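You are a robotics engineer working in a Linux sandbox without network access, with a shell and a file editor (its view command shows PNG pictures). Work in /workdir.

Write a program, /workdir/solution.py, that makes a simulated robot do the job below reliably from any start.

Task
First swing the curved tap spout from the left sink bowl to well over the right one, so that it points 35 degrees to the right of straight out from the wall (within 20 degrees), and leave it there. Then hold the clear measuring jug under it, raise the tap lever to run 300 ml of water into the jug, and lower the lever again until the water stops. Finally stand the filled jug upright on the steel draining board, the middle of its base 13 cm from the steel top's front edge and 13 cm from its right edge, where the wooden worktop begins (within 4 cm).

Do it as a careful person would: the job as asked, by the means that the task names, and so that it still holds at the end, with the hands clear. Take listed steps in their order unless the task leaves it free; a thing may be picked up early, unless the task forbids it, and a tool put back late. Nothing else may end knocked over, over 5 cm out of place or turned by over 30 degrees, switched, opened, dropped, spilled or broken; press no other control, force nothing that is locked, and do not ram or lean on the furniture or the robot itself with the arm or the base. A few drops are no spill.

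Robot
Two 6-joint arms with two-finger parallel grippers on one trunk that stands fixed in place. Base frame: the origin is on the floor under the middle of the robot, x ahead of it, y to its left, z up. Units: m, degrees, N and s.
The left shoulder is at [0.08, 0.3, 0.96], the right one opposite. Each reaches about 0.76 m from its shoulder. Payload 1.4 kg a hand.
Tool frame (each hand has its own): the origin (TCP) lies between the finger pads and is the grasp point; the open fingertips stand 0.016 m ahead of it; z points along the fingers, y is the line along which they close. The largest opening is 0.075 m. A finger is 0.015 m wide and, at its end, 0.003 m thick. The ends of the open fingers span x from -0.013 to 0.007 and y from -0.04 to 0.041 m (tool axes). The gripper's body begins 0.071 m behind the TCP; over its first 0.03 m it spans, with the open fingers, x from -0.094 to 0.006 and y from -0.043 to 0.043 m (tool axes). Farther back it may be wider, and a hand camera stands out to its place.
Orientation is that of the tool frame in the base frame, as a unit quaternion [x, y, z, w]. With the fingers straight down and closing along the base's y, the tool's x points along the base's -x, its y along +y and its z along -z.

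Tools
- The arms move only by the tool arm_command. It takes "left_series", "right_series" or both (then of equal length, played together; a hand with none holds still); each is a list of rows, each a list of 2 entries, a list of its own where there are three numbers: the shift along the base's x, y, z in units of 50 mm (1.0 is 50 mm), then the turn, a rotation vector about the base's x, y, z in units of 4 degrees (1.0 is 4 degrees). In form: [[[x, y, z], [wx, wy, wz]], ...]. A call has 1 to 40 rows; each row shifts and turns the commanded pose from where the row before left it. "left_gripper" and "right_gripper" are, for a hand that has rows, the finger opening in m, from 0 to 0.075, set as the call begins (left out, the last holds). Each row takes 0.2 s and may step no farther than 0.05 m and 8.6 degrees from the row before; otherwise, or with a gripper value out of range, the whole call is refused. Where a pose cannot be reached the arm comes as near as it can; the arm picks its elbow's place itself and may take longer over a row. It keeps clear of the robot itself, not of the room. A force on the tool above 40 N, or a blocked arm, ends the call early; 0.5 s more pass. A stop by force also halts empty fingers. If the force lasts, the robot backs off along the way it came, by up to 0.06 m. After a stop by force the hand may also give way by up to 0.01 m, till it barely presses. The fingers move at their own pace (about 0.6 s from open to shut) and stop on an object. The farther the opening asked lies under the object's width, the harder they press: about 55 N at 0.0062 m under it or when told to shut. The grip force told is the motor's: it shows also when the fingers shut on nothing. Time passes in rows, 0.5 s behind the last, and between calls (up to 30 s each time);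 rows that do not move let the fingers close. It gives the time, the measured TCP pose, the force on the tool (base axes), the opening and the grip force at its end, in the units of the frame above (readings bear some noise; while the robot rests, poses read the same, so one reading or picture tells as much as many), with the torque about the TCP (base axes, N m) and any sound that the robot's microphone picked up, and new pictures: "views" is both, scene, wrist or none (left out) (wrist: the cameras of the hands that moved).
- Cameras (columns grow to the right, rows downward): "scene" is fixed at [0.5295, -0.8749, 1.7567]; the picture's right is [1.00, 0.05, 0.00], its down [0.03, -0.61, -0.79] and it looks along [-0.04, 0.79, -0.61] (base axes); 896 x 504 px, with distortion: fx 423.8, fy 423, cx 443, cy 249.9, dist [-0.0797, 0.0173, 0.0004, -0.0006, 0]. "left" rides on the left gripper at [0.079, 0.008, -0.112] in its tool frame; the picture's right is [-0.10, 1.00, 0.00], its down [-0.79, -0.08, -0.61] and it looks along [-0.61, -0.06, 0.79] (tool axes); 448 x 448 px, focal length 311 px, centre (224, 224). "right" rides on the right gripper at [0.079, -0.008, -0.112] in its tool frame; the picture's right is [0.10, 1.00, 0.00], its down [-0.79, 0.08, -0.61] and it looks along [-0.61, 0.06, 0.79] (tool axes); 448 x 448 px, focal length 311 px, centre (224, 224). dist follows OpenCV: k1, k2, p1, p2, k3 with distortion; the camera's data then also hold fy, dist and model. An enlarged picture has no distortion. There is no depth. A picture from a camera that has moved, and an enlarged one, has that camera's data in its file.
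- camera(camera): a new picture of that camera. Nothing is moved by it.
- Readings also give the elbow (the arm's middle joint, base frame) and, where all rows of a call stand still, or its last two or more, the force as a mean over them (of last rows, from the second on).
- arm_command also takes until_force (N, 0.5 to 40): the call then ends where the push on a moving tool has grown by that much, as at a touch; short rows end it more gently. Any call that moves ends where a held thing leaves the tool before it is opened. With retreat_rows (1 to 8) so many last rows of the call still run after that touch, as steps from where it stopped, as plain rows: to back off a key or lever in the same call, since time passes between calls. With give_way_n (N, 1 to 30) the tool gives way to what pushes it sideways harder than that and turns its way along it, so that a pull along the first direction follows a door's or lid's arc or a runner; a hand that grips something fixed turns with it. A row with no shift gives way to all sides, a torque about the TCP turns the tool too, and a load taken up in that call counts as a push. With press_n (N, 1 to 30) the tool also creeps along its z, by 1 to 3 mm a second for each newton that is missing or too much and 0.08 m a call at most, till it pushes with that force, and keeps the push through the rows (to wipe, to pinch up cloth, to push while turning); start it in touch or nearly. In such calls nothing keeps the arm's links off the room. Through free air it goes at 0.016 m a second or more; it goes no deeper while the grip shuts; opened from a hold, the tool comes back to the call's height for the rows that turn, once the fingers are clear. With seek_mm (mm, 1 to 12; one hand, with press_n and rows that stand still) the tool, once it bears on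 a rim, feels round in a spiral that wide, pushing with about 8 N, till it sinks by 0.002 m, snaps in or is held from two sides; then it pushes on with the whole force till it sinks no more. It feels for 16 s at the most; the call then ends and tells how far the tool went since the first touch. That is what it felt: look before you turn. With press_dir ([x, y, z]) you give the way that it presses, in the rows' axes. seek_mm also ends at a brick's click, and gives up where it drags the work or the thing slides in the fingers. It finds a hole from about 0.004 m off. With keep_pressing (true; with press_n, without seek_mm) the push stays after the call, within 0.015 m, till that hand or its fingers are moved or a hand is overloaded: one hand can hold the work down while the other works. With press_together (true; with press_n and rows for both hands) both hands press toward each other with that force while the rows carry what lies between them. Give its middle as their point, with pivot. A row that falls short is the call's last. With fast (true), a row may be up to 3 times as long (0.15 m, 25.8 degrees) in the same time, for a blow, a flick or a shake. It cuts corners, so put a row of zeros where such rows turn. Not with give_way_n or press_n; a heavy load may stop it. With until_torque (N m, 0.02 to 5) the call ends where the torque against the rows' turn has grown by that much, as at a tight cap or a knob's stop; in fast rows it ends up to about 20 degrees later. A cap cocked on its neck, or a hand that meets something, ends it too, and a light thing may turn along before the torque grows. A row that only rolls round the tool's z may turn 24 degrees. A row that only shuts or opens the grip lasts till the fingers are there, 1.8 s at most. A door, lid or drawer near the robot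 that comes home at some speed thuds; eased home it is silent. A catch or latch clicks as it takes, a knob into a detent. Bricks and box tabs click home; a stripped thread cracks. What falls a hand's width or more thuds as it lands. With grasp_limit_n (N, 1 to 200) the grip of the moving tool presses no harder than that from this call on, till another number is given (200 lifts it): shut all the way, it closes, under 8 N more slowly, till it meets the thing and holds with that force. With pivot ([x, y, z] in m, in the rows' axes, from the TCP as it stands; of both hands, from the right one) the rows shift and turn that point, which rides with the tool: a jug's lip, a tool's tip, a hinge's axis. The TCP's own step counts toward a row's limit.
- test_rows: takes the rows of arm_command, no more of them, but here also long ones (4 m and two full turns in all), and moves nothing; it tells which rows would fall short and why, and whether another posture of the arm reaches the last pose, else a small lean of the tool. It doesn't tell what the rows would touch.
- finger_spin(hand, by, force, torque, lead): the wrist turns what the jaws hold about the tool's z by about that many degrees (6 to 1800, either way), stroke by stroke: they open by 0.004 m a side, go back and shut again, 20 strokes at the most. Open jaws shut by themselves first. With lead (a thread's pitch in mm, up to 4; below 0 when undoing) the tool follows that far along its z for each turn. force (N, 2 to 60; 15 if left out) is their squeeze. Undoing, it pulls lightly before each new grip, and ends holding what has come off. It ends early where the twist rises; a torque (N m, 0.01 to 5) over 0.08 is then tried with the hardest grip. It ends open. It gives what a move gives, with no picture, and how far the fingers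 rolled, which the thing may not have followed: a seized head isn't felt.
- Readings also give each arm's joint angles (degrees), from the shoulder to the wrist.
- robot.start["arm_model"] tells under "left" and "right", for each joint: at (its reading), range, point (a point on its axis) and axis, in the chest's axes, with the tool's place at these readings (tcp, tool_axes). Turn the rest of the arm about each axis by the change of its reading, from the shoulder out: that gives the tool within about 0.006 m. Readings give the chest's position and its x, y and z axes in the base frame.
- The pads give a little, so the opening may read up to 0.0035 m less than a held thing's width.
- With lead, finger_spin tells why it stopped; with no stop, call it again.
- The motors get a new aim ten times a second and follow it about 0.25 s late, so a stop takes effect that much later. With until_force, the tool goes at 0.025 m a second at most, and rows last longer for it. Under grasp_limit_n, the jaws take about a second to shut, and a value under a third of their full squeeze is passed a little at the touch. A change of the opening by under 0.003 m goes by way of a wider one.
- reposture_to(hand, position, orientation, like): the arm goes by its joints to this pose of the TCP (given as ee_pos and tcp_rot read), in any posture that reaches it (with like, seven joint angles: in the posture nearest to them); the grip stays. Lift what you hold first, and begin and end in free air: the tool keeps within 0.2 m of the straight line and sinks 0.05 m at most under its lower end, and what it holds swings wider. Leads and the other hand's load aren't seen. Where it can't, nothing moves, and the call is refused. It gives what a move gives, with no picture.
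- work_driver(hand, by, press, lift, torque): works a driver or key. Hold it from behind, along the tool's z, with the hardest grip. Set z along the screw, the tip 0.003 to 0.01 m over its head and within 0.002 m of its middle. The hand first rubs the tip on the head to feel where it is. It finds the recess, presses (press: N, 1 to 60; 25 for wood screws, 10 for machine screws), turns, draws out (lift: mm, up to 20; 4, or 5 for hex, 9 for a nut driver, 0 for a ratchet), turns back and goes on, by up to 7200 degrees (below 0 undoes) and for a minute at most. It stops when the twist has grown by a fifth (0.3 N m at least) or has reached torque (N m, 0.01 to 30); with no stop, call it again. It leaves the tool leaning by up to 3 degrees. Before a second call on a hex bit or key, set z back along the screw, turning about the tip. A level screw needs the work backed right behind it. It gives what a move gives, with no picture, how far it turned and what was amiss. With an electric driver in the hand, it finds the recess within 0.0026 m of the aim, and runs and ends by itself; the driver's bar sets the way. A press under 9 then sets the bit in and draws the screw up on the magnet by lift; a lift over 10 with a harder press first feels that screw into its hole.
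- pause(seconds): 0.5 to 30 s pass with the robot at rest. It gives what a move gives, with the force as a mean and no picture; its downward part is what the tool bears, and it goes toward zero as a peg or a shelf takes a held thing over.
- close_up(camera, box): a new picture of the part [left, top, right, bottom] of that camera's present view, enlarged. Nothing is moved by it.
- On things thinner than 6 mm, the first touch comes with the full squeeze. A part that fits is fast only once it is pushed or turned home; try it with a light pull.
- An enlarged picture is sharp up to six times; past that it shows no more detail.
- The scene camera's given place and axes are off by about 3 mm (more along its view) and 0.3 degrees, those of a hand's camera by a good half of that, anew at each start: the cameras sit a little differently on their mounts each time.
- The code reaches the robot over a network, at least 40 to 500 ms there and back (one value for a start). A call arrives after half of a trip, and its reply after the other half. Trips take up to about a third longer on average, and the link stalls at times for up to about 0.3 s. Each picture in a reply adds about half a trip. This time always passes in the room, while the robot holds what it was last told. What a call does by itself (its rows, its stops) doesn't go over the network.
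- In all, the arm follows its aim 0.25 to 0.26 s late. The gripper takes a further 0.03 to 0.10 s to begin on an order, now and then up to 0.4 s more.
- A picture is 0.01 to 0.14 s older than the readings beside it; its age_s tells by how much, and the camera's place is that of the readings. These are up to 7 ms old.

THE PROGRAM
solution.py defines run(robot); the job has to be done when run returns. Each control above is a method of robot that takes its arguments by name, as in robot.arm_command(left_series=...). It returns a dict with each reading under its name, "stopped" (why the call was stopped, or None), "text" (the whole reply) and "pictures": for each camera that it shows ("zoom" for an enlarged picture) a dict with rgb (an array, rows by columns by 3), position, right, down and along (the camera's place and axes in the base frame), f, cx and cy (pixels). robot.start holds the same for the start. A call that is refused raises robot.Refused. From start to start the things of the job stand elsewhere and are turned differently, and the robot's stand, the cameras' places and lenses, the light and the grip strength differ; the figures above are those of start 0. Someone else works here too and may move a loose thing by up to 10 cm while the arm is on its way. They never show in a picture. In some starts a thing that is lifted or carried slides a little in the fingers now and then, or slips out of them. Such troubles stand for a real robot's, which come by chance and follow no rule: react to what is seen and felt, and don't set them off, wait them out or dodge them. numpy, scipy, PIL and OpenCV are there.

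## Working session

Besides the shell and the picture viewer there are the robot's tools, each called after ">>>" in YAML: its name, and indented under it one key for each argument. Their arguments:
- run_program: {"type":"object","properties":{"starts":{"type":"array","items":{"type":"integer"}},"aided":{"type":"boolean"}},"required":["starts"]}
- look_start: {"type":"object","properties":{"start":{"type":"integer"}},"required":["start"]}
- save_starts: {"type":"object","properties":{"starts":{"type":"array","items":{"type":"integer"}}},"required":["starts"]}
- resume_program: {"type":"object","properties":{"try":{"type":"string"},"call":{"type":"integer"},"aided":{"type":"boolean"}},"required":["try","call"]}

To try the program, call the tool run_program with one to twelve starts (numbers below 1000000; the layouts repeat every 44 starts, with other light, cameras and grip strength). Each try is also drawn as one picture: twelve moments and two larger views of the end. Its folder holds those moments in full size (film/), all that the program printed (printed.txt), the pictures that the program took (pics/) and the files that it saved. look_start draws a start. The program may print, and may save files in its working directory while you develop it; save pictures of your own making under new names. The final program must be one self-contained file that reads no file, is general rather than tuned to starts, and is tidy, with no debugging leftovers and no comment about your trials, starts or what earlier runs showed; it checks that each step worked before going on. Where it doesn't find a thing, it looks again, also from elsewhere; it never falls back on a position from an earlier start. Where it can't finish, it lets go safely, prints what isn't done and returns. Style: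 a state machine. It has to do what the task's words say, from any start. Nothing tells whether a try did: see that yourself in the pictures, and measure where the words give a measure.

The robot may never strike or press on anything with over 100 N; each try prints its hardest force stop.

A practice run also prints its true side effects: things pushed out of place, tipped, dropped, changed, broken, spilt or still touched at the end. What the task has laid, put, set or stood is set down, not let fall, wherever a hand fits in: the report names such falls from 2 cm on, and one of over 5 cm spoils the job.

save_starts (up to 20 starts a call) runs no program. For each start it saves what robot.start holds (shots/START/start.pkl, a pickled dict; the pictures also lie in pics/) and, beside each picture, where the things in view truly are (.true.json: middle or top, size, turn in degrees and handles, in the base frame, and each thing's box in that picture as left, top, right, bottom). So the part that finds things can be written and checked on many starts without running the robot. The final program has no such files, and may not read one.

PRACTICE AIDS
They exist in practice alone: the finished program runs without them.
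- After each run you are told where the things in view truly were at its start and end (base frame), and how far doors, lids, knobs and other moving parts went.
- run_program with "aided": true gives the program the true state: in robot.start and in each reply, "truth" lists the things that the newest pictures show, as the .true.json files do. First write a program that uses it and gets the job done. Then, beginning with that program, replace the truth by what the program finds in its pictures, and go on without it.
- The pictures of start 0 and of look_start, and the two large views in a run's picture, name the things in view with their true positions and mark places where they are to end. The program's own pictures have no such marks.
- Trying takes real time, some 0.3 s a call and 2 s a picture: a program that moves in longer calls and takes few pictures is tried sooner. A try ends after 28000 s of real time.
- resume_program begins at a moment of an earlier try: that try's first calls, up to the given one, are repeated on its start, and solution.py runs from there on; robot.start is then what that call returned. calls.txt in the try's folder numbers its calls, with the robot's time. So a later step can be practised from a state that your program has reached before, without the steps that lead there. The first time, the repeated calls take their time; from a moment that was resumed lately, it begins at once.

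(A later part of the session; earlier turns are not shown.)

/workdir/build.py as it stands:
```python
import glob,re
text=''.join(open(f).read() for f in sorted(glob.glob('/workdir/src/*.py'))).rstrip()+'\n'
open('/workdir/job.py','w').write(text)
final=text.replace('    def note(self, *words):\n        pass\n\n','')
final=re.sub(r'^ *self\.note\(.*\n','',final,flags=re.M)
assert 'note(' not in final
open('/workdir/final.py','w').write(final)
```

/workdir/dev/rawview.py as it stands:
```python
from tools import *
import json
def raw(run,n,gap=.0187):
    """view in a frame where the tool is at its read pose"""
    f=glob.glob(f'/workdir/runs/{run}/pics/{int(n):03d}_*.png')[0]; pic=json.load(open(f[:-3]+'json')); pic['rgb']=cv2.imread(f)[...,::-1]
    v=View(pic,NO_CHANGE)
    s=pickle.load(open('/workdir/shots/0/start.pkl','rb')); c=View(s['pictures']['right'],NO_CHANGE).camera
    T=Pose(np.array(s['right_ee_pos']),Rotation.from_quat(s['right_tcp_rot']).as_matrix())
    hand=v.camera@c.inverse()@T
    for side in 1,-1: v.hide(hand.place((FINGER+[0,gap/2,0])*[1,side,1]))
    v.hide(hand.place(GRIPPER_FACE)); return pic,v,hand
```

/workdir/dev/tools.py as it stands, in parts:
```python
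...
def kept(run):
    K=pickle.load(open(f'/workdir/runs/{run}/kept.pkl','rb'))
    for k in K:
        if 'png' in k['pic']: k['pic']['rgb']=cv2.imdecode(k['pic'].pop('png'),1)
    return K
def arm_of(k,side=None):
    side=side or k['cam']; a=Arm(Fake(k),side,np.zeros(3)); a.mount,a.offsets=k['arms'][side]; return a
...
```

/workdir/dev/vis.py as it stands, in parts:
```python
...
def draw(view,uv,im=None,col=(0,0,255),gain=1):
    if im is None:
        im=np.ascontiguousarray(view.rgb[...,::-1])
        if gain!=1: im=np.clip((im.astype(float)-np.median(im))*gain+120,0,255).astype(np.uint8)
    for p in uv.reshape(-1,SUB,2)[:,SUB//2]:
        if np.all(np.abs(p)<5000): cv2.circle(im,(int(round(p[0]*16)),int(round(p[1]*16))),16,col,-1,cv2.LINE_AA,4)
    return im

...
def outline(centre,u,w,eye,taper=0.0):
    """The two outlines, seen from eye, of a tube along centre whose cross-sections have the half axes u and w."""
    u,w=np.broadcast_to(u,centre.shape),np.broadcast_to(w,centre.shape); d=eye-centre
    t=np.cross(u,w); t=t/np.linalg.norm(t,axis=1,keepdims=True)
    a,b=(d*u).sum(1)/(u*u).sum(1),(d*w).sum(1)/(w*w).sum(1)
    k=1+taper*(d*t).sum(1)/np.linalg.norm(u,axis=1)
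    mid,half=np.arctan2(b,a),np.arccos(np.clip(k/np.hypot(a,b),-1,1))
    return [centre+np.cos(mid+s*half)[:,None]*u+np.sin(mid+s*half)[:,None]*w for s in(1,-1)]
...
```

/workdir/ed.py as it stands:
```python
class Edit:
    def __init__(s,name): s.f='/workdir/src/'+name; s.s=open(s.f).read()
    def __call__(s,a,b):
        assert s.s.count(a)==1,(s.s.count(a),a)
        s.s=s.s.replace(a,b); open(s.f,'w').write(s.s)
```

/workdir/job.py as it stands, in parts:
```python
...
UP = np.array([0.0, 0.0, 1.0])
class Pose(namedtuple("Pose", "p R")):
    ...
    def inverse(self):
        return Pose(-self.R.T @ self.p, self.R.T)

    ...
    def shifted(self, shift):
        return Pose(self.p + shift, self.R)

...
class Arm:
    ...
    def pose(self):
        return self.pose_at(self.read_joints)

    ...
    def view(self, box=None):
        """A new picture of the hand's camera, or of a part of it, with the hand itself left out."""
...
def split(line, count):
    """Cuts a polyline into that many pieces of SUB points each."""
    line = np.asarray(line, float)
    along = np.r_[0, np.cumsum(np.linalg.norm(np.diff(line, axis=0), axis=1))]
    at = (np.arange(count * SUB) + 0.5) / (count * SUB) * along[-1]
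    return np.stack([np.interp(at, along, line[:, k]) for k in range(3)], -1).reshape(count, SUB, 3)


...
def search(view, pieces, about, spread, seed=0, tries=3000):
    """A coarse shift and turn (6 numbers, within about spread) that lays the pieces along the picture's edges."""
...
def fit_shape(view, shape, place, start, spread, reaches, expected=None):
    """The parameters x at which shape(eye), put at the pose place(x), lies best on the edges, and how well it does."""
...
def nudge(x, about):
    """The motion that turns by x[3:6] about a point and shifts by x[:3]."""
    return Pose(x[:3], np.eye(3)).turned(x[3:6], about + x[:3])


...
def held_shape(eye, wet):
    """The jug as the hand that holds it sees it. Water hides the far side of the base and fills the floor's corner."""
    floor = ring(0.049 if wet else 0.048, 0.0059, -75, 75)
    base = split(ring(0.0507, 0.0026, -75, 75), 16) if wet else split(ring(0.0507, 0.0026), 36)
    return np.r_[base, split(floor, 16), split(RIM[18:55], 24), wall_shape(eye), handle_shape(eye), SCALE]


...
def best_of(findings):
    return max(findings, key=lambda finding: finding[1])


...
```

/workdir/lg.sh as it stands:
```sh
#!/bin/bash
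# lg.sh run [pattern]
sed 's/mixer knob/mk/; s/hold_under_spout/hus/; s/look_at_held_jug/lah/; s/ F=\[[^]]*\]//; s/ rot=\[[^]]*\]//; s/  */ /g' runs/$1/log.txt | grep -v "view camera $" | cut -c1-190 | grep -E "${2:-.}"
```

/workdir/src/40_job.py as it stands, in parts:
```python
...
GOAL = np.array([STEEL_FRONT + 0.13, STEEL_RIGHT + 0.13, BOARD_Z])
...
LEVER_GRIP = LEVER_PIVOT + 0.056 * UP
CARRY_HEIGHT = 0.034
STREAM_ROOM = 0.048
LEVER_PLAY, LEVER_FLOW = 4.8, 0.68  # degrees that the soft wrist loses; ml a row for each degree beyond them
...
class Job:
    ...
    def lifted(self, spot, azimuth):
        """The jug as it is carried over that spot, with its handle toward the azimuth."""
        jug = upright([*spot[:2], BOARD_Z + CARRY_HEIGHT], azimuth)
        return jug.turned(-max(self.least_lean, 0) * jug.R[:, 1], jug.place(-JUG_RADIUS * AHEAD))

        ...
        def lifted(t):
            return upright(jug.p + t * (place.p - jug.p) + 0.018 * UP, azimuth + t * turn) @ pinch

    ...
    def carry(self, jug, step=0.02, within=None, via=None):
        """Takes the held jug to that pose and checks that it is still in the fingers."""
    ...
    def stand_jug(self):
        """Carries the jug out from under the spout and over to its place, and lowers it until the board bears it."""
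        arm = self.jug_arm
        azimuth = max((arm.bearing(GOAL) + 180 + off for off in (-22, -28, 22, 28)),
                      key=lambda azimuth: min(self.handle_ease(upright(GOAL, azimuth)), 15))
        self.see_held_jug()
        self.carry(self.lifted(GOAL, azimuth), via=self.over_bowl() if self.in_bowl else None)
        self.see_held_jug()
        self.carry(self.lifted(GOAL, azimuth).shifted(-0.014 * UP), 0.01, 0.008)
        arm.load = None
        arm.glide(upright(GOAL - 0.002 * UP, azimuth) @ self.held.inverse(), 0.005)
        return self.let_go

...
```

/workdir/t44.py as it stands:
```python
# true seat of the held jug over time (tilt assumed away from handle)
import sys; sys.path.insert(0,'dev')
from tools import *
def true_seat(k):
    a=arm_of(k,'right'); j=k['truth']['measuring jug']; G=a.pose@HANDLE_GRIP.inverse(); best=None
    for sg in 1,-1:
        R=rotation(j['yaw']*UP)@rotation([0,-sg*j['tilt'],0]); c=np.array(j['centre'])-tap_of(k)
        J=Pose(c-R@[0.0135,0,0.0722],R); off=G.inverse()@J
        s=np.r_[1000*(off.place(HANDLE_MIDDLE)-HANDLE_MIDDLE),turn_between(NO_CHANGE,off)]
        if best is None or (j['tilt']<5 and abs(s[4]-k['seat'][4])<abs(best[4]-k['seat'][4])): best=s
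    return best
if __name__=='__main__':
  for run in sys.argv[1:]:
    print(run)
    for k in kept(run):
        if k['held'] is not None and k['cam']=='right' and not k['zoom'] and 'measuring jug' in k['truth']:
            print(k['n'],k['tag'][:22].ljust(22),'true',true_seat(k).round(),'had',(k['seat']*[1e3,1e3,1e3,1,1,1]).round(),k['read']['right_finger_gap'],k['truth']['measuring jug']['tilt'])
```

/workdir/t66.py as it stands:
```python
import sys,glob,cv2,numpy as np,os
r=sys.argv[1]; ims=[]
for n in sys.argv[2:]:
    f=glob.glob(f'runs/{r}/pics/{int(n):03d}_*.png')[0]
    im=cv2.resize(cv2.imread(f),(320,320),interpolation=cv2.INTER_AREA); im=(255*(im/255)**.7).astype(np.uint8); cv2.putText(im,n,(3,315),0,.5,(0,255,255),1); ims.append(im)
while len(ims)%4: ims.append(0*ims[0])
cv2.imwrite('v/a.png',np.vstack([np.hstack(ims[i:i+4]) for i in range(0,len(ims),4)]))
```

>>> resume_program:
  try: "052_start254"
  call: 51
  aided: true

```text
start 254: the program ran to its end; ended at 120 s after 1 calls; force stops 0; side effects: jug tipped; jug is still touched; picture: runs/054_start254/film.png
truly, at the start (base frame, m): tap spout middle [0.753, 0.164, 1.173], turned to -45.0 degrees (shut 35.0, open -45.0); measuring jug middle [0.451, -0.463, 0.969], turned 98.0 degrees; steel draining board top [0.515, -0.37, 0.897], turned -90.0 degrees; power button middle [0.331, -0.564, 0.79], slid to -0.0 (shut 0.0, open 0.002)
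truly, at the end (base frame, m): tap spout middle [0.748, 0.097, 1.173], turned to 35.7 degrees (shut 35.0, open -45.0); measuring jug middle [0.418, -0.375, 0.992], turned 154.0 degrees; steel draining board top [0.515, -0.37, 0.897], turned -90.0 degrees; tap lever middle [0.79, 0.187, 1.007], turned to 0.0 degrees (shut 0.0, open 32.0); tap mixer knob middle [0.79, 0.193, 0.96], turned to 0.0 degrees (shut 0.0, open 60.0); bottle cap middle [0.863, 0.064, 1.07], turned -43.0 degrees; bottle cap middle [0.895, 0.124, 1.064], turned -52.0 degrees; dish soap bottle middle [0.863, 0.064, 0.987], turned -43.0 degrees; sponge cloth middle [0.797, -0.271, 0.899]
truly, parts that move: tap spout turns from 35 (shut) to -45 (open) degrees: -45 at the start, -45 to 35.7 on the way, 35.7 at the end; power button slides from 0 (shut) to 2 (open) mm: -0 at the start, -0 to -0 on the way, -0 at the end; tap lever turns from 0 (shut) to 32 (open) degrees: 0 at the start, 0 to 0 on the way, 0 at the end; tap mixer knob turns from 0 (shut) to 60 (open) degrees: 0 at the start, 0 to 0 on the way, 0 at the end
{'stopped': 'stopped in row 5 (right hand): the arm was blocked; the commanded pose is now the measured one', 'right_ee_pos': [0.396, -0.3732, 1.0674], 'right_tcp_rot': [0.22, 0.693, -0.151, 0.67], 'right_wrist_force': [1.4, -0.5, 0.2], 'right_finger_gap': 0.021, 'right_finger_force': 56.8, 'right_joint angles': [1.7, -34.0, 0.0, 149.9, -22.1, 121.9, 7.0], 'right_elbow': [-0.0672, -0.3031, 1.1762]}
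[{'centre': [0.418, -0.375, 0.992], 'yaw': 154.0, 'tilt': 40, 'foot_top_z': [0.874, 1.111]}]
```

```bash
cd /workdir; python3 - <<'E'
from ed import Edit
rep=Edit('40_job.py')
rep("CARRY_HEIGHT = 0.034\n","CARRY_HEIGHT = 0.062  # a jug that tips in the fingers still clears the board\n")
rep("self.carry(self.lifted(GOAL, azimuth).shifted(-0.014 * UP), 0.01, 0.008)","self.carry(self.lifted(GOAL, azimuth).shifted((0.02 - CARRY_HEIGHT) * UP), 0.01, 0.008)")
E
python3 build.py; cp dev/wrapper.py solution.py
```

```text
(no output)
```

>>> run_program:
  starts: [254,256,252,228,223,29,33,49]
  aided: true

```text
start 254: the program ran to its end; ended at 215 s after 90 calls; force stops 0; side effects: none; picture: runs/055_start254/film.png
truly, at the start (base frame, m): tap spout middle [0.753, 0.164, 1.173], turned to -45.0 degrees (shut 35.0, open -45.0); measuring jug middle [0.451, -0.463, 0.969], turned 98.0 degrees; steel draining board top [0.515, -0.37, 0.897], turned -90.0 degrees; power button middle [0.331, -0.564, 0.79], slid to -0.0 (shut 0.0, open 0.002)
truly, at the end (base frame, m): tap spout middle [0.748, 0.098, 1.173], turned to 34.9 degrees (shut 35.0, open -45.0); measuring jug middle [0.424, -0.411, 0.969], turned 140.0 degrees; steel draining board top [0.515, -0.37, 0.897], turned -90.0 degrees
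truly, parts that move: tap spout turns from 35 (shut) to -45 (open) degrees: -45 at the start, -45 to 34.9 on the way, 34.9 at the end; power button slides from 0 (shut) to 2 (open) mm: -0 at the start, -0 to -0 on the way, -0 at the end; tap lever turns from 0 (shut) to 32 (open) degrees: 0 at the start, 0 to 18.9 on the way, -0 at the end; tap mixer knob turns from 0 (shut) to 60 (open) degrees: 0 at the start, -2 to 0 on the way, -1.9 at the end
Done. Water seen in the jug: 298 ml.

start 256: the program ran to its end; ended at 321 s after 133 calls; force stops 0; side effects: none; picture: runs/055_start256/film.png
truly, at the start (base frame, m): tap spout middle [0.753, 0.214, 1.173], turned to -45.0 degrees (shut 35.0, open -45.0); measuring jug middle [0.584, -0.427, 0.971], turned 33.0 degrees; steel draining board top [0.515, -0.32, 0.897], turned -90.0 degrees; power button middle [0.331, -0.514, 0.79], slid to -0.0 (shut 0.0, open 0.002)
truly, at the end (base frame, m): tap spout middle [0.747, 0.148, 1.173], turned to 34.7 degrees (shut 35.0, open -45.0); measuring jug middle [0.425, -0.362, 0.969], turned 147.0 degrees; steel draining board top [0.515, -0.32, 0.897], turned -90.0 degrees
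truly, parts that move: tap spout turns from 35 (shut) to -45 (open) degrees: -45 at the start, -45 to 34.7 on the way, 34.7 at the end; power button slides from 0 (shut) to 2 (open) mm: -0 at the start, -0 to -0 on the way, -0 at the end; tap lever turns from 0 (shut) to 32 (open) degrees: 0 at the start, 0 to 18.5 on the way, -0 at the end; tap mixer knob turns from 0 (shut) to 60 (open) degrees: 0 at the start, -1.5 to 0 on the way, -1.5 at the end
Done. Water seen in the jug: 297 ml.

start 252: the program ran to its end; ended at 344 s after 146 calls; force stops 0; side effects: none; picture: runs/055_start252/film.png
truly, at the start (base frame, m): tap spout middle [0.753, 0.114, 1.173], turned to -45.0 degrees (shut 35.0, open -45.0); measuring jug middle [0.539, -0.405, 0.969], turned -69.0 degrees; steel draining board top [0.515, -0.42, 0.897], turned -90.0 degrees; power button middle [0.331, -0.614, 0.79], slid to -0.0 (shut 0.0, open 0.002)
truly, at the end (base frame, m): tap spout middle [0.746, 0.05, 1.173], turned to 32.2 degrees (shut 35.0, open -45.0); measuring jug middle [0.425, -0.465, 0.969], turned 132.0 degrees; steel draining board top [0.515, -0.42, 0.897], turned -90.0 degrees
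truly, parts that move: tap spout turns from 35 (shut) to -45 (open) degrees: -45 at the start, -45 to 32.2 on the way, 32.2 at the end; power button slides from 0 (shut) to 2 (open) mm: -0 at the start, -0 to -0 on the way, -0 at the end; tap lever turns from 0 (shut) to 32 (open) degrees: 0 at the start, 0 to 18 on the way, -0 at the end; tap mixer knob turns from 0 (shut) to 60 (open) degrees: 0 at the start, -1.5 to 0.1 on the way, -1.3 at the end
Done. Water seen in the jug: 295 ml.

start 228: the program ran to its end; ended at 162 s after 75 calls; force stops 0; side effects: none; picture: runs/055_start228/film.png
truly, at the start (base frame, m): tap spout middle [0.753, 0.164, 1.173], turned to -45.0 degrees (shut 35.0, open -45.0); measuring jug middle [0.478, -0.263, 0.969], turned 174.0 degrees; steel draining board top [0.515, -0.37, 0.897], turned -90.0 degrees; power button middle [0.331, -0.564, 0.79], slid to -0.0 (shut 0.0, open 0.002)
truly, at the end (base frame, m): tap spout middle [0.747, 0.098, 1.173], turned to 34.1 degrees (shut 35.0, open -45.0); measuring jug middle [0.425, -0.413, 0.969], turned 143.0 degrees; steel draining board top [0.515, -0.37, 0.897], turned -90.0 degrees
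truly, parts that move: tap spout turns from 35 (shut) to -45 (open) degrees: -45 at the start, -45 to 34.1 on the way, 34.1 at the end; power button slides from 0 (shut) to 2 (open) mm: -0 at the start, -0 to -0 on the way, -0 at the end; tap lever turns from 0 (shut) to 32 (open) degrees: 0 at the start, 0 to 18.6 on the way, -0 at the end; tap mixer knob turns from 0 (shut) to 60 (open) degrees: 0 at the start, -1.6 to 0 on the way, -1.6 at the end
Done. Water seen in the jug: 299 ml.

start 223: the program ran to its end; ended at 233 s after 96 calls; force stops 0; side effects: none; picture: runs/055_start223/film.png
truly, at the start (base frame, m): tap spout middle [0.753, 0.114, 1.173], turned to -45.0 degrees (shut 35.0, open -45.0); measuring jug middle [0.505, -0.46, 0.969], turned 50.0 degrees; steel draining board top [0.515, -0.42, 0.897], turned -90.0 degrees; power button middle [0.331, -0.614, 0.79], slid to -0.0 (shut 0.0, open 0.002)
truly, at the end (base frame, m): tap spout middle [0.748, 0.048, 1.173], turned to 35.4 degrees (shut 35.0, open -45.0); measuring jug middle [0.427, -0.461, 0.969], turned 134.0 degrees; steel draining board top [0.515, -0.42, 0.897], turned -90.0 degrees
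truly, parts that move: tap spout turns from 35 (shut) to -45 (open) degrees: -45 at the start, -45 to 35.4 on the way, 35.4 at the end; power button slides from 0 (shut) to 2 (open) mm: -0 at the start, -0 to -0 on the way, -0 at the end; tap lever turns from 0 (shut) to 32 (open) degrees: 0 at the start, 0 to 18.6 on the way, -0 at the end; tap mixer knob turns from 0 (shut) to 60 (open) degrees: 0 at the start, -1.6 to 0 on the way, -1.5 at the end
Done. Water seen in the jug: 301 ml.

start 29: the program ran to its end; ended at 178 s after 76 calls; force stops 0; side effects: none; picture: runs/055_start29/film.png
truly, at the start (base frame, m): tap spout middle [0.753, 0.264, 1.173], turned to -45.0 degrees (shut 35.0, open -45.0); measuring jug middle [0.532, -0.24, 0.969], turned 145.0 degrees; steel draining board top [0.515, -0.27, 0.897], turned -90.0 degrees; power button middle [0.331, -0.463, 0.79], slid to -0.0 (shut 0.0, open 0.002); tumbler middle [0.52, -0.71, 0.946], turned -90.0 degrees
truly, at the end (base frame, m): tap spout middle [0.747, 0.198, 1.173], turned to 34.8 degrees (shut 35.0, open -45.0); measuring jug middle [0.426, -0.314, 0.969], turned 154.0 degrees; steel draining board top [0.515, -0.27, 0.897], turned -90.0 degrees; tap lever middle [0.791, 0.287, 1.007], turned to -0.0 degrees (shut 0.0, open 32.0)
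truly, parts that move: tap spout turns from 35 (shut) to -45 (open) degrees: -45 at the start, -45 to 34.8 on the way, 34.8 at the end; power button slides from 0 (shut) to 2 (open) mm: -0 at the start, -0 to -0 on the way, -0 at the end; tap lever turns from 0 (shut) to 32 (open) degrees: 0 at the start, 0 to 18.3 on the way, -0 at the end; tap mixer knob turns from 0 (shut) to 60 (open) degrees: 0 at the start, -0.9 to 0 on the way, -0.8 at the end
Done. Water seen in the jug: 293 ml.

start 33: the program ran to its end; ended at 226 s after 106 calls; force stops 0; side effects: none; picture: runs/055_start33/film.png
truly, at the start (base frame, m): tap spout middle [0.753, 0.364, 1.173], turned to -45.0 degrees (shut 35.0, open -45.0); measuring jug middle [0.451, -0.108, 0.969], turned -76.0 degrees; steel draining board top [0.515, -0.17, 0.897], turned -90.0 degrees; power button middle [0.331, -0.363, 0.79], slid to -0.0 (shut 0.0, open 0.002); tumbler middle [0.52, -0.61, 0.946], turned -90.0 degrees; mug middle [0.48, -0.77, 0.947], turned 150.0 degrees
truly, at the end (base frame, m): tap spout middle [0.748, 0.298, 1.173], turned to 35.0 degrees (shut 35.0, open -45.0); measuring jug middle [0.425, -0.221, 0.969], turned 170.0 degrees; steel draining board top [0.515, -0.17, 0.897], turned -90.0 degrees; tap lever middle [0.791, 0.387, 1.007], turned to -0.0 degrees (shut 0.0, open 32.0)
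truly, parts that move: tap spout turns from 35 (shut) to -45 (open) degrees: -45 at the start, -45 to 35 on the way, 35 at the end; power button slides from 0 (shut) to 2 (open) mm: -0 at the start, -0 to -0 on the way, -0 at the end; tap lever turns from 0 (shut) to 32 (open) degrees: 0 at the start, 0 to 18.6 on the way, -0 at the end; tap mixer knob turns from 0 (shut) to 60 (open) degrees: 0 at the start, -1.2 to 0 on the way, -0.9 at the end
Done. Water seen in the jug: 297 ml.

start 49: the program ran to its end; ended at 187 s after 79 calls; force stops 0; side effects: none; picture: runs/055_start49/film.png
truly, at the start (base frame, m): tap spout middle [0.753, 0.114, 1.173], turned to -45.0 degrees (shut 35.0, open -45.0); measuring jug middle [0.44, -0.419, 0.969], turned 137.0 degrees; steel draining board top [0.515, -0.42, 0.897], turned -90.0 degrees; power button middle [0.331, -0.614, 0.79], slid to -0.0 (shut 0.0, open 0.002)
truly, at the end (base frame, m): tap spout middle [0.748, 0.048, 1.173], turned to 35.4 degrees (shut 35.0, open -45.0); measuring jug middle [0.422, -0.465, 0.969], turned 137.0 degrees; steel draining board top [0.515, -0.42, 0.897], turned -90.0 degrees
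truly, parts that move: tap spout turns from 35 (shut) to -45 (open) degrees: -45 at the start, -45 to 35.4 on the way, 35.4 at the end; power button slides from 0 (shut) to 2 (open) mm: -0 at the start, -0 to -0 on the way, -0 at the end; tap lever turns from 0 (shut) to 32 (open) degrees: 0 at the start, 0 to 18.7 on the way, -0 at the end; tap mixer knob turns from 0 (shut) to 60 (open) degrees: 0 at the start, -1.4 to 0 on the way, -1.3 at the end
Done. Water seen in the jug: 300 ml.
```

```bash
cd /workdir; python3 sm.py 055 | cut -c1-170; cat > seats.py <<'E'
# seat history per run: z/tip at each look
import re,sys,glob
for f in sorted(sum((glob.glob(f'runs/{a}*/log.txt') for a in sys.argv[1:]),[])):
    o=[]; tag=''; last=None; big=False
    for l in open(f):
        m=re.match(r'#(\d+) (?:t=\S+ )?(\S+)',l)
        if m: tag=m[2][:4]; zoom='close_up' in l
        m=re.search(r'> seat (\S+) \[([^]]*)\]',l)
        if m and not zoom:
            x=list(map(float,m[2].split())); s=x[2]+2*x[4]
            if last is None or abs(s-last)>5 or float(m[1])<.11 or tag=='take': o.append(f"{tag} {x[2]:.0f}/{x[4]:.0f}"+(f'(q{m[1]})' if float(m[1])<.11 else ''))
            big|=s<-15; last=s
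    if big: print(f[5:-8],' '.join(o))
E
python3 seats.py 055 049 045 044 040 037 036 035
```

```text
055_start223 n96 turns 1 takes 1 jugq 0.13-0.19 seatq 0.14 z-2 tip-3 tilt14 looks<.16: 0/21 water 105/98 239/233 303/296 301/303 dosed 272
055_start228 n75 turns 0 takes 1 jugq 0.21-0.23 seatq 0.18 z-6 tip-0 tilt11 looks<.16: 0/17 water 93/86 224/222 299/297 299/299 dosed 276
055_start252 n146 turns 2 takes 2 jugq 0.19-0.23 seatq 0.06 z-28 tip-19 tilt41 looks<.16: 0/32 water 102/92 231/234 297/296 295/297 dosed 274
      #67 stand_jug STOP stopped in row 6 (right hand)': 'the arm was blocked; the co
055_start254 n90 turns 1 takes 1 jugq 0.23-0.24 seatq 0.19 z-2 tip-4 tilt15 looks<.16: 0/19 water 105/92 231/231 300/299 298/300 dosed 267
055_start256 n133 turns 2 takes 2 jugq 0.14-0.23 seatq 0.06 z-14 tip-19 tilt36 looks<.16: 0/29 water 101/92 231/232 297/296 297/297 dosed 274
055_start29 n76 turns 0 takes 1 jugq 0.20-0.20 seatq 0.18 z-2 tip0 tilt10 looks<.16: 2/17 water 95/86 231/226 294/298 293/294 dosed 268
055_start33 n106 turns 1 takes 1 jugq 0.08-0.21 seatq 0.15 z-6 tip-4 tilt14 looks<.16: 1/23 water 93/80 212/220 301/294 297/301 dosed 270
055_start49 n79 turns 0 takes 1 jugq 0.22-0.23 seatq 0.18 z-6 tip-6 tilt17 looks<.16: 0/18 water 100/92 231/230 304/296 300/304 dosed 274
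035_start12 take -6/1 hold -18/-7 take -6/1 stan -7/-6
035_start28 take -1/1 hold -2/-3 stan 0/-11
035_start29 take -6/2 hold -8/3(q0.08) hold -19/-12 stan -16/-24 take -3/1
035_start32 take -0/1 hold -12/4(q0.08) hold -10/-7 take -2/1 stan -2/-4
035_start33 take -6/1 hold -16/-4 stan -21/-18 take -6/1
037_start40 take -3/2 stan -2/-11
040_start65 take -2/2 fill -1/-4
040_start67 take -0/1 hold -3/-1 hold -1/-4 fill -3/-8
044_start49 take -4/1 hold -4/-9 hold -3/-13 take -3/1 fill -2/-14 take -3/1 take -3/-0(q0.1) take -4/0 hold -5/-1(q0.08) hold -8/-2(q0.08) fill -5/0(q0.1) fill -8/-2(q0.08) fill -5/1(q0.09) fill -5/1(q0.1) leav -4/0(q0.1) leav -4/1(q0.09) hold -4/0(q0.09) fill -7/-2(q0.1) fill -16/-5 hold -17/-9 stan -12/-8 stan -21/-9 take -7/2 take -7/2
045_start49 take -6/1 hold -25/-0(q0.06) hold -27/-1(q0.06) fill -14/-12 take -6/1 take -6/1 hold -8/-2 stan -8/-5
045_start60 take -5/1 hold -7/-0 stan -7/-7
049_start47 take -5/1 hold -13/-10 take -6/1 hold -6/-5 stan -11/-10
049_start49 take -4/1 hold -4/-2
049_start51 take -4/1 hold -28/-1 stan -28/-9 stan -26/-5 take -5/1
049_start52 take 0/1 hold -12/-13 take -4/1 hold -6/-2
055_start252 take -1/1 hold -3/-19(q0.07) stan -28/-16(q0.07) stan -26/-4(q0.06) hold -6/4(q0.08) stan -5/3(q0.09) stan -2/-19(q0.07) take -4/2 hold -4/-1
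055_start256 take -4/1 hold -1/3(q0.06) stan -14/-19(q0.08) stan -10/-8(q0.06) take -2/2
055_start49 take -4/1 hold -6/-2 stan -6/-6
```

```bash
cd /workdir; ./lg.sh 055_start252 | sed -n '/^#58 /,/^#80 /p' | grep -v "> look" | sed 's/ spout.*//; s/see_held_jug\/look\/view camera//' | cut -c1-130; python3 t44.py 055_start252 | sed -n 2,9p; ./lg.sh 055_start256 | sed -n '/^#57 /,/^#69 /p' | grep -v "> look" | sed 's/ spout.*//; s/see_held_jug\/look\/view camera//' | cut -c1-130; python3 t44.py 055_start256 | sed -n 2,6p
```

```text
#58 t=138.4 take_jug/carry/glide r at=[-0.334 -0.469 1.036] err=[ -5 0 -20] dq=[ 1. 1.3 1.1 -0.6] gap=0.0181 
#59 hus/ TRUE jug [-0.271 -0.45 ] yaw -164.0 tilt 1 foot 0.952
 > seat 0.2 [-2.8 0.3 -0.7 0.2 1.3 -0.5]
 > under 393.0 0.39668054207610215
#60 t=144.9 hus/carry/glide r at=[-0.307 -0.17 1.05 ] err=[ -6 -3 -16] dq=[ 0.2 0.7 2.5 -0.3] gap=0.0199 
#61 hus/ TRUE jug [-0.272 -0.155] yaw -155.0 tilt 41 foot 0.87
 > seat 0.07 [ -3.7 -0.3 -3.4 0.2 -19.4 1.1]
#62 stand_jug/ TRUE jug [-0.272 -0.155] yaw -155.0 tilt 41 foot 0.87
 > seat 0.07 [-10.1 1.4 -27.6 0.2 -16.5 0. ]
#63 t=154.3 stand_jug/carry/sweep r at=[-0.394 -0.497 1.055] err=[2 3 0] dq=[-0.1 0.2 -0.4 0.6] gap=0.0201 
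#64 stand_jug/ TRUE jug [-0.365 -0.521] yaw 137.0 tilt 40 foot 0.878
 > seat 0.06 [ -0.5 -0.4 -25.7 -0.2 -3.9 -2.3]
#65 t=158.0 stand_jug/carry/glide r at=[-0.383 -0.502 1.05 ] err=[12 -2 37] dq=[-1.5 -1.8 -4.6 -0.9] gap=0.0201 
#66 t=160.0 stand_jug/carry/settle r at=[-0.383 -0.502 1.043] err=[35 -6 78] dq=[ -3.1 -3.7 -11.6 -2.2] gap=0.0201 
#67 t=162.6 stand_jug/carry/settle r at=[-0.38 -0.504 1.05 ] err=[ 67 -13 122] dq=[ -4.5 -5.5 -21. -4.1] gap=0.0201 stopped in row
#68 hus/ TRUE jug [-0.344 -0.532] yaw 138.0 tilt 33 foot 0.877
 > seat 0.08 [-3.2 0.3 -6. 0.5 3.6 -2.7]
#69 stand_jug/ TRUE jug [-0.344 -0.532] yaw 138.0 tilt 33 foot 0.877
 > seat 0.09 [-3.2 0.4 -4.6 0.5 2.7 -2.8]
#70 t=167.5 stand_jug/carry/glide r at=[-0.392 -0.496 1.05 ] err=[ 4 4 -5] dq=[ 0.7 0.1 -0.2 1.1] gap=0.0201 
#71 stand_jug/ TRUE jug [-0.353 -0.529] yaw 137.0 tilt 32 foot 0.88
 > seat 0.07 [ -3.9 0.4 -2.4 -0.3 -18.9 -1.2]
#72 t=171.1 stand_jug/carry/glide r at=[-0.382 -0.502 1.042] err=[13 -2 29] dq=[-0.3 -2.2 -3.4 -1.1] gap=0.0201 
#73 t=173.1 stand_jug/carry/settle r at=[-0.386 -0.499 1.016] err=[31 -3 45] dq=[ 0.2 -2.6 -9.4 -1.8] gap=0.0203 
#74 t=174.7 stand_jug/carry/settle r at=[-0.418 -0.494 0.959] err=[17 0 4] dq=[ 2.5 -0.6 -4.8 -0.6] gap=0.0195 
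#75 t=176.6 stand_jug/carry/settle r at=[-0.424 -0.494 0.962] err=[ -6 5 -30] dq=[3.3 1.1 1.7 1.1] gap=0.0195 
#76 t=180.7 stand_jug/glide r at=[-0.408 -0.497 0.957] err=[ -7 1 -19] dq=[ 2.1 -0.3 3.3 0.4] gap=0.0195 
#77 t=182.5 let_go/set_grip r at=[-0.409 -0.496 0.951] err=[ -8 2 -25] dq=[2.6 0.1 3.3 0.8] gap=0.0751 
#78 t=188.3 let_go/glide r at=[-0.462 -0.455 1.033] err=[-10 4 -29] dq=[0.9 3.9 0. 2.2] gap=0.0751 
#79 t=190.5 inspect_jug/swing r at=[-0.521 -0.474 1.099] err=[ -7 3 -31] dq=[-0.1 6.1 -0.5 -1.9] gap=0.0751 
#80 inspect_jug/see_jug/look/view camera TRUE jug [-0.315 -0.589] yaw 138.0 tilt 0 foot 0.897
57 take_jug/see_held_jug/ true [-1. -2.  3.  0. -0. -0.] had [-4.  0.  2.  0. -0.  0.] 0.0181 0
59 hold_under_spout/see_h true [-0. -1. -2.  0.  2. -1.] had [-4.  0. -1. -0.  1. -0.] 0.0181 1
61 hold_under_spout/see_h true [-10.   1.  -9.  -1. -40.  -1.] had [-3.  0. -1.  0.  1. -1.] 0.0199 41
62 stand_jug/see_held_jug true [ -9.   0.  -7.  -2. -40.  -1.] had [-3.  0. -1.  0.  1. -1.] 0.0199 41
64 stand_jug/see_held_jug true [ -8.  -1.  -5.   4. -42.   2.] had [-3.  0. -1.  0.  1. -1.] 0.0201 40
68 hold_under_spout/see_h true [ -9.  -2.  -6.   9. -42.   3.] had [-3.  0. -1.  0.  1. -1.] 0.0201 33
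69 stand_jug/see_held_jug true [ -9.  -3.  -7.   9. -42.   3.] had [-3.  0. -1.  0.  1. -1.] 0.0201 33
71 stand_jug/see_held_jug true [-12.  -2. -10.   4. -33.   2.] had [-3.  0. -1.  0.  1. -1.] 0.0201 32
#57 t=134.8 take_jug/set_grip r at=[-0.325 -0.497 0.979] err=[ 2 -1 5] dq=[-0.2 -0.8 0.4 0.3] gap=0.0181 
#58 take_jug/ TRUE jug [-0.268 -0.538] yaw 147.0 tilt 0 foot 0.897
 > seat 0.23 [-6.7 0.9 -3.8 -0. 1.2 0.2]
#59 t=139.4 take_jug/carry/glide r at=[-0.321 -0.498 1.039] err=[ -3 1 -19] dq=[1.1 1.1 0.9 0.9] gap=0.0181 
#60 hus/ TRUE jug [-0.263 -0.537] yaw 148.0 tilt 1 foot 0.952
 > seat 0.21 [-6.6 0.3 -4.2 0.4 1.7 -0. ]
 > under 470.0 0.47191776073084984
#61 t=146.8 hus/carry/glide r at=[-0.295 -0.199 1.055] err=[ -4 -7 -16] dq=[0. 1.1 1.8 0.2] gap=0.02 
#62 hus/ TRUE jug [-0.256 -0.186] yaw -152.0 tilt 36 foot 0.881
 > seat 0.06 [-7.3 0.3 -1.1 0.5 3.1 -0.5]
#63 stand_jug/ TRUE jug [-0.256 -0.186] yaw -152.0 tilt 36 foot 0.881
 > seat 0.08 [-13.2 -0.5 -13.5 -0. -18.7 -1.5]
#64 t=155.6 stand_jug/carry/sweep r at=[-0.408 -0.507 1.053] err=[ 2 3 -4] dq=[ 0.7 -0.3 0.4 1.6] gap=0.02 
#65 stand_jug/ TRUE jug [-0.37 -0.529] yaw 147.0 tilt 36 foot 0.883
 > seat 0.06 [ -5.5 -0.3 -10.2 -0.3 -8.3 -3.7]
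#66 t=159.2 stand_jug/carry/glide r at=[-0.399 -0.51 1.046] err=[10 0 32] dq=[-1.5 -1.4 -4.3 -0.5] gap=0.02 
#67 t=161.0 stand_jug/carry/settle r at=[-0.398 -0.51 1.041] err=[32 0 69] dq=[ -2.5 -3.5 -10.6 -1.9] gap=0.02 
#68 t=162.9 stand_jug/carry/settle r at=[-0.401 -0.509 1.038] err=[ 55 1 100] dq=[ -4. -5.1 -16.1 -3.4] gap=0.02 
#69 t=164.7 stand_jug/carry/settle r at=[-0.423 -0.508 0.98 ] err=[59 4 69] dq=[ -2.7 -3.7 -14.1 -3.1] gap=0.0197 
58 take_jug/see_held_jug/ true [-6.  4. -0. -0. -0.  0.] had [-4.  0. -1.  0. -0.  0.] 0.0181 0
60 hold_under_spout/see_h true [-5.  3. -5. -0.  2.  1.] had [-7.  1. -4. -0.  1.  0.] 0.0181 1
62 hold_under_spout/see_h true [ -6.   4. -11.  -1. -35.  -4.] had [-7.  0. -4.  0.  2. -0.] 0.02 36
63 stand_jug/see_held_jug true [ -8.   2. -10.  -1. -35.  -4.] had [-7.  0. -4.  0.  2. -0.] 0.02 36
65 stand_jug/see_held_jug true [-10.  -3.  -9.   2. -36.  -2.] had [-7.  0. -4.  0.  2. -0.] 0.02 36
```

```bash
cd /workdir
cat > t69.py <<'E'
import sys; sys.path.insert(0,'dev')
from rawview import *
from t44 import true_seat
S=np.array([1e3,1e3,1e3,1,1,1]); ims=[]; D=[]
for run,ns in ('055_start252',(61,64,68,71)),('055_start256',(62,65)):
    for k in kept(run):
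        if k['n'] in ns: a=arm_of(k); D.append((run,k['n'],k['pic'],a.view(),a.pose@HANDLE_GRIP.inverse(),true_seat(k)))
for n in 63,71:
    pic,v,hand=raw('052_start254',n,.021); D.append(('254',n,pic,v,hand@HANDLE_GRIP.inverse(),np.array([-10,0,-15,0,-50,0.])))
def one(d):
    run,n,pic,v,g,t=d; r=np.random.default_rng(0)
    F=[fit_shape(v,lambda e:held_shape(e,False),lambda x:g@nudge(x,HANDLE_MIDDLE),st,np.array([0.003,0.001,0.003,2,2,2]),(20,8,4)) for st in (t+r.standard_normal((25,6))*[4,0,4,1,3,1])/S]
    return best_of(F)
for d,(x,q) in zip(D,Pool(2).map(one,D)):
    run,n,pic,v,g,t=d; print(run,n,round(q,2),(x*S).round(),'true',t.round())
    if n in(61,65,63): ims.append(draw(pic,outline(v,lambda e:held_shape(e,False),g@nudge(x,HANDLE_MIDDLE)),gain=2)[:330])
cv2.imwrite('v/a.png',np.hstack(ims))
E
python3 t69.py
```

```text
055_start252 61 0.14 [ -8.   1.  -9.  -0. -39.  -0.] true [-10.   1.  -9.  -1. -40.  -1.]
055_start252 64 0.19 [ -6.  -0. -10.   0. -40.  -0.] true [ -8.  -1.  -5.   4. -42.   2.]
055_start252 68 0.24 [ -6.  -0. -10.   1. -40.  -0.] true [ -9.  -2.  -6.   9. -42.   3.]
055_start252 71 0.23 [-10.  -0. -13.  -0. -31.   1.] true [-12.  -2. -10.   4. -33.   2.]
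055_start256 62 0.13 [-12.   6.  -7.   0. -36.  -0.] true [ -6.   4. -11.  -1. -35.  -4.]
055_start256 65 0.24 [ -9.  -0. -13.   2. -34.  -3.] true [-10.  -3.  -9.   2. -36.  -2.]
254 63 0.23 [ -2.  -1. -12.  -2. -53.   0.] true [-10.   0. -15.   0. -50.   0.]
254 71 0.23 [ -8.  -1. -11.  -2. -50.   1.] true [-10.   0. -15.   0. -50.   0.]
```

View /workdir/v/a.png

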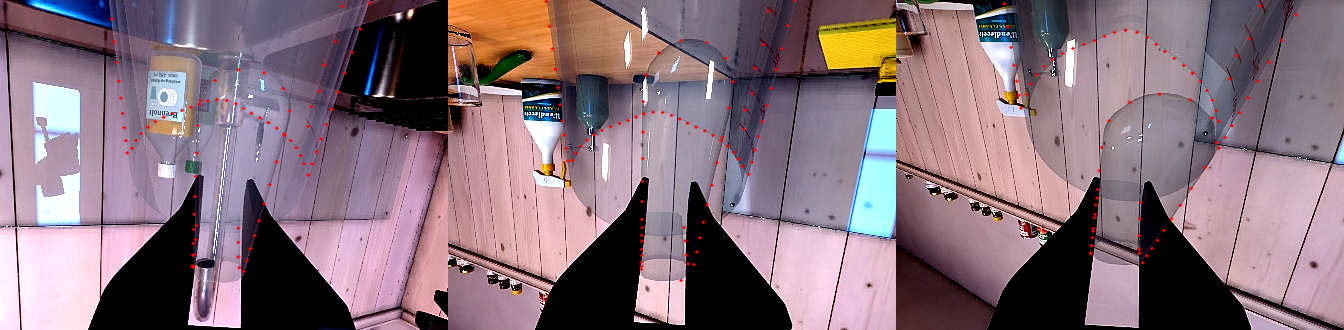

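```bash
cd /workdir && ls && wc -l src/*.py
```

```text
__pycache__
build.py
cs.sh
dev
ed.py
final.py
geo.py
job.py
job_v1.py
lg.sh
mont.py
pics
runs
seats.py
shots
sm.py
solution.py
src
src_v1
start0
t1.py
t10.py
t11.py
t12.py
t13.py
t14.py
t15.py
t16.py
t17.py
t18.py
t19.py
t2.py
t20.py
t21.py
t22.py
t23.py
t24.py
t25.py
t26.py
t27.py
t28.py
t29.py
t3.py
t30.py
t31.py
t32.py
t33.py
t34.py
t35.py
t36.py
t37.py
t38.py
t39.py
t4.py
t40.py
t41.py
t42.py
t43.py
t44.py
t45.py
t46.py
t47.py
t48.py
t49.py
t5.py
t50.py
t51.py
t52.py
t53.py
t54.py
t55.py
t56.py
t57.py
t58.py
t59.py
t6.py
t60.py
t61.py
t62.py
t63.py
t64.py
t65.py
t66.py
t67.py
t68.py
t69.py
t7.py
t8.py
t9.py
tab.py
v
   68 src/10_geometry.py
  254 src/20_arm.py
  435 src/30_vision.py
  581 src/40_job.py
 1338 total
```

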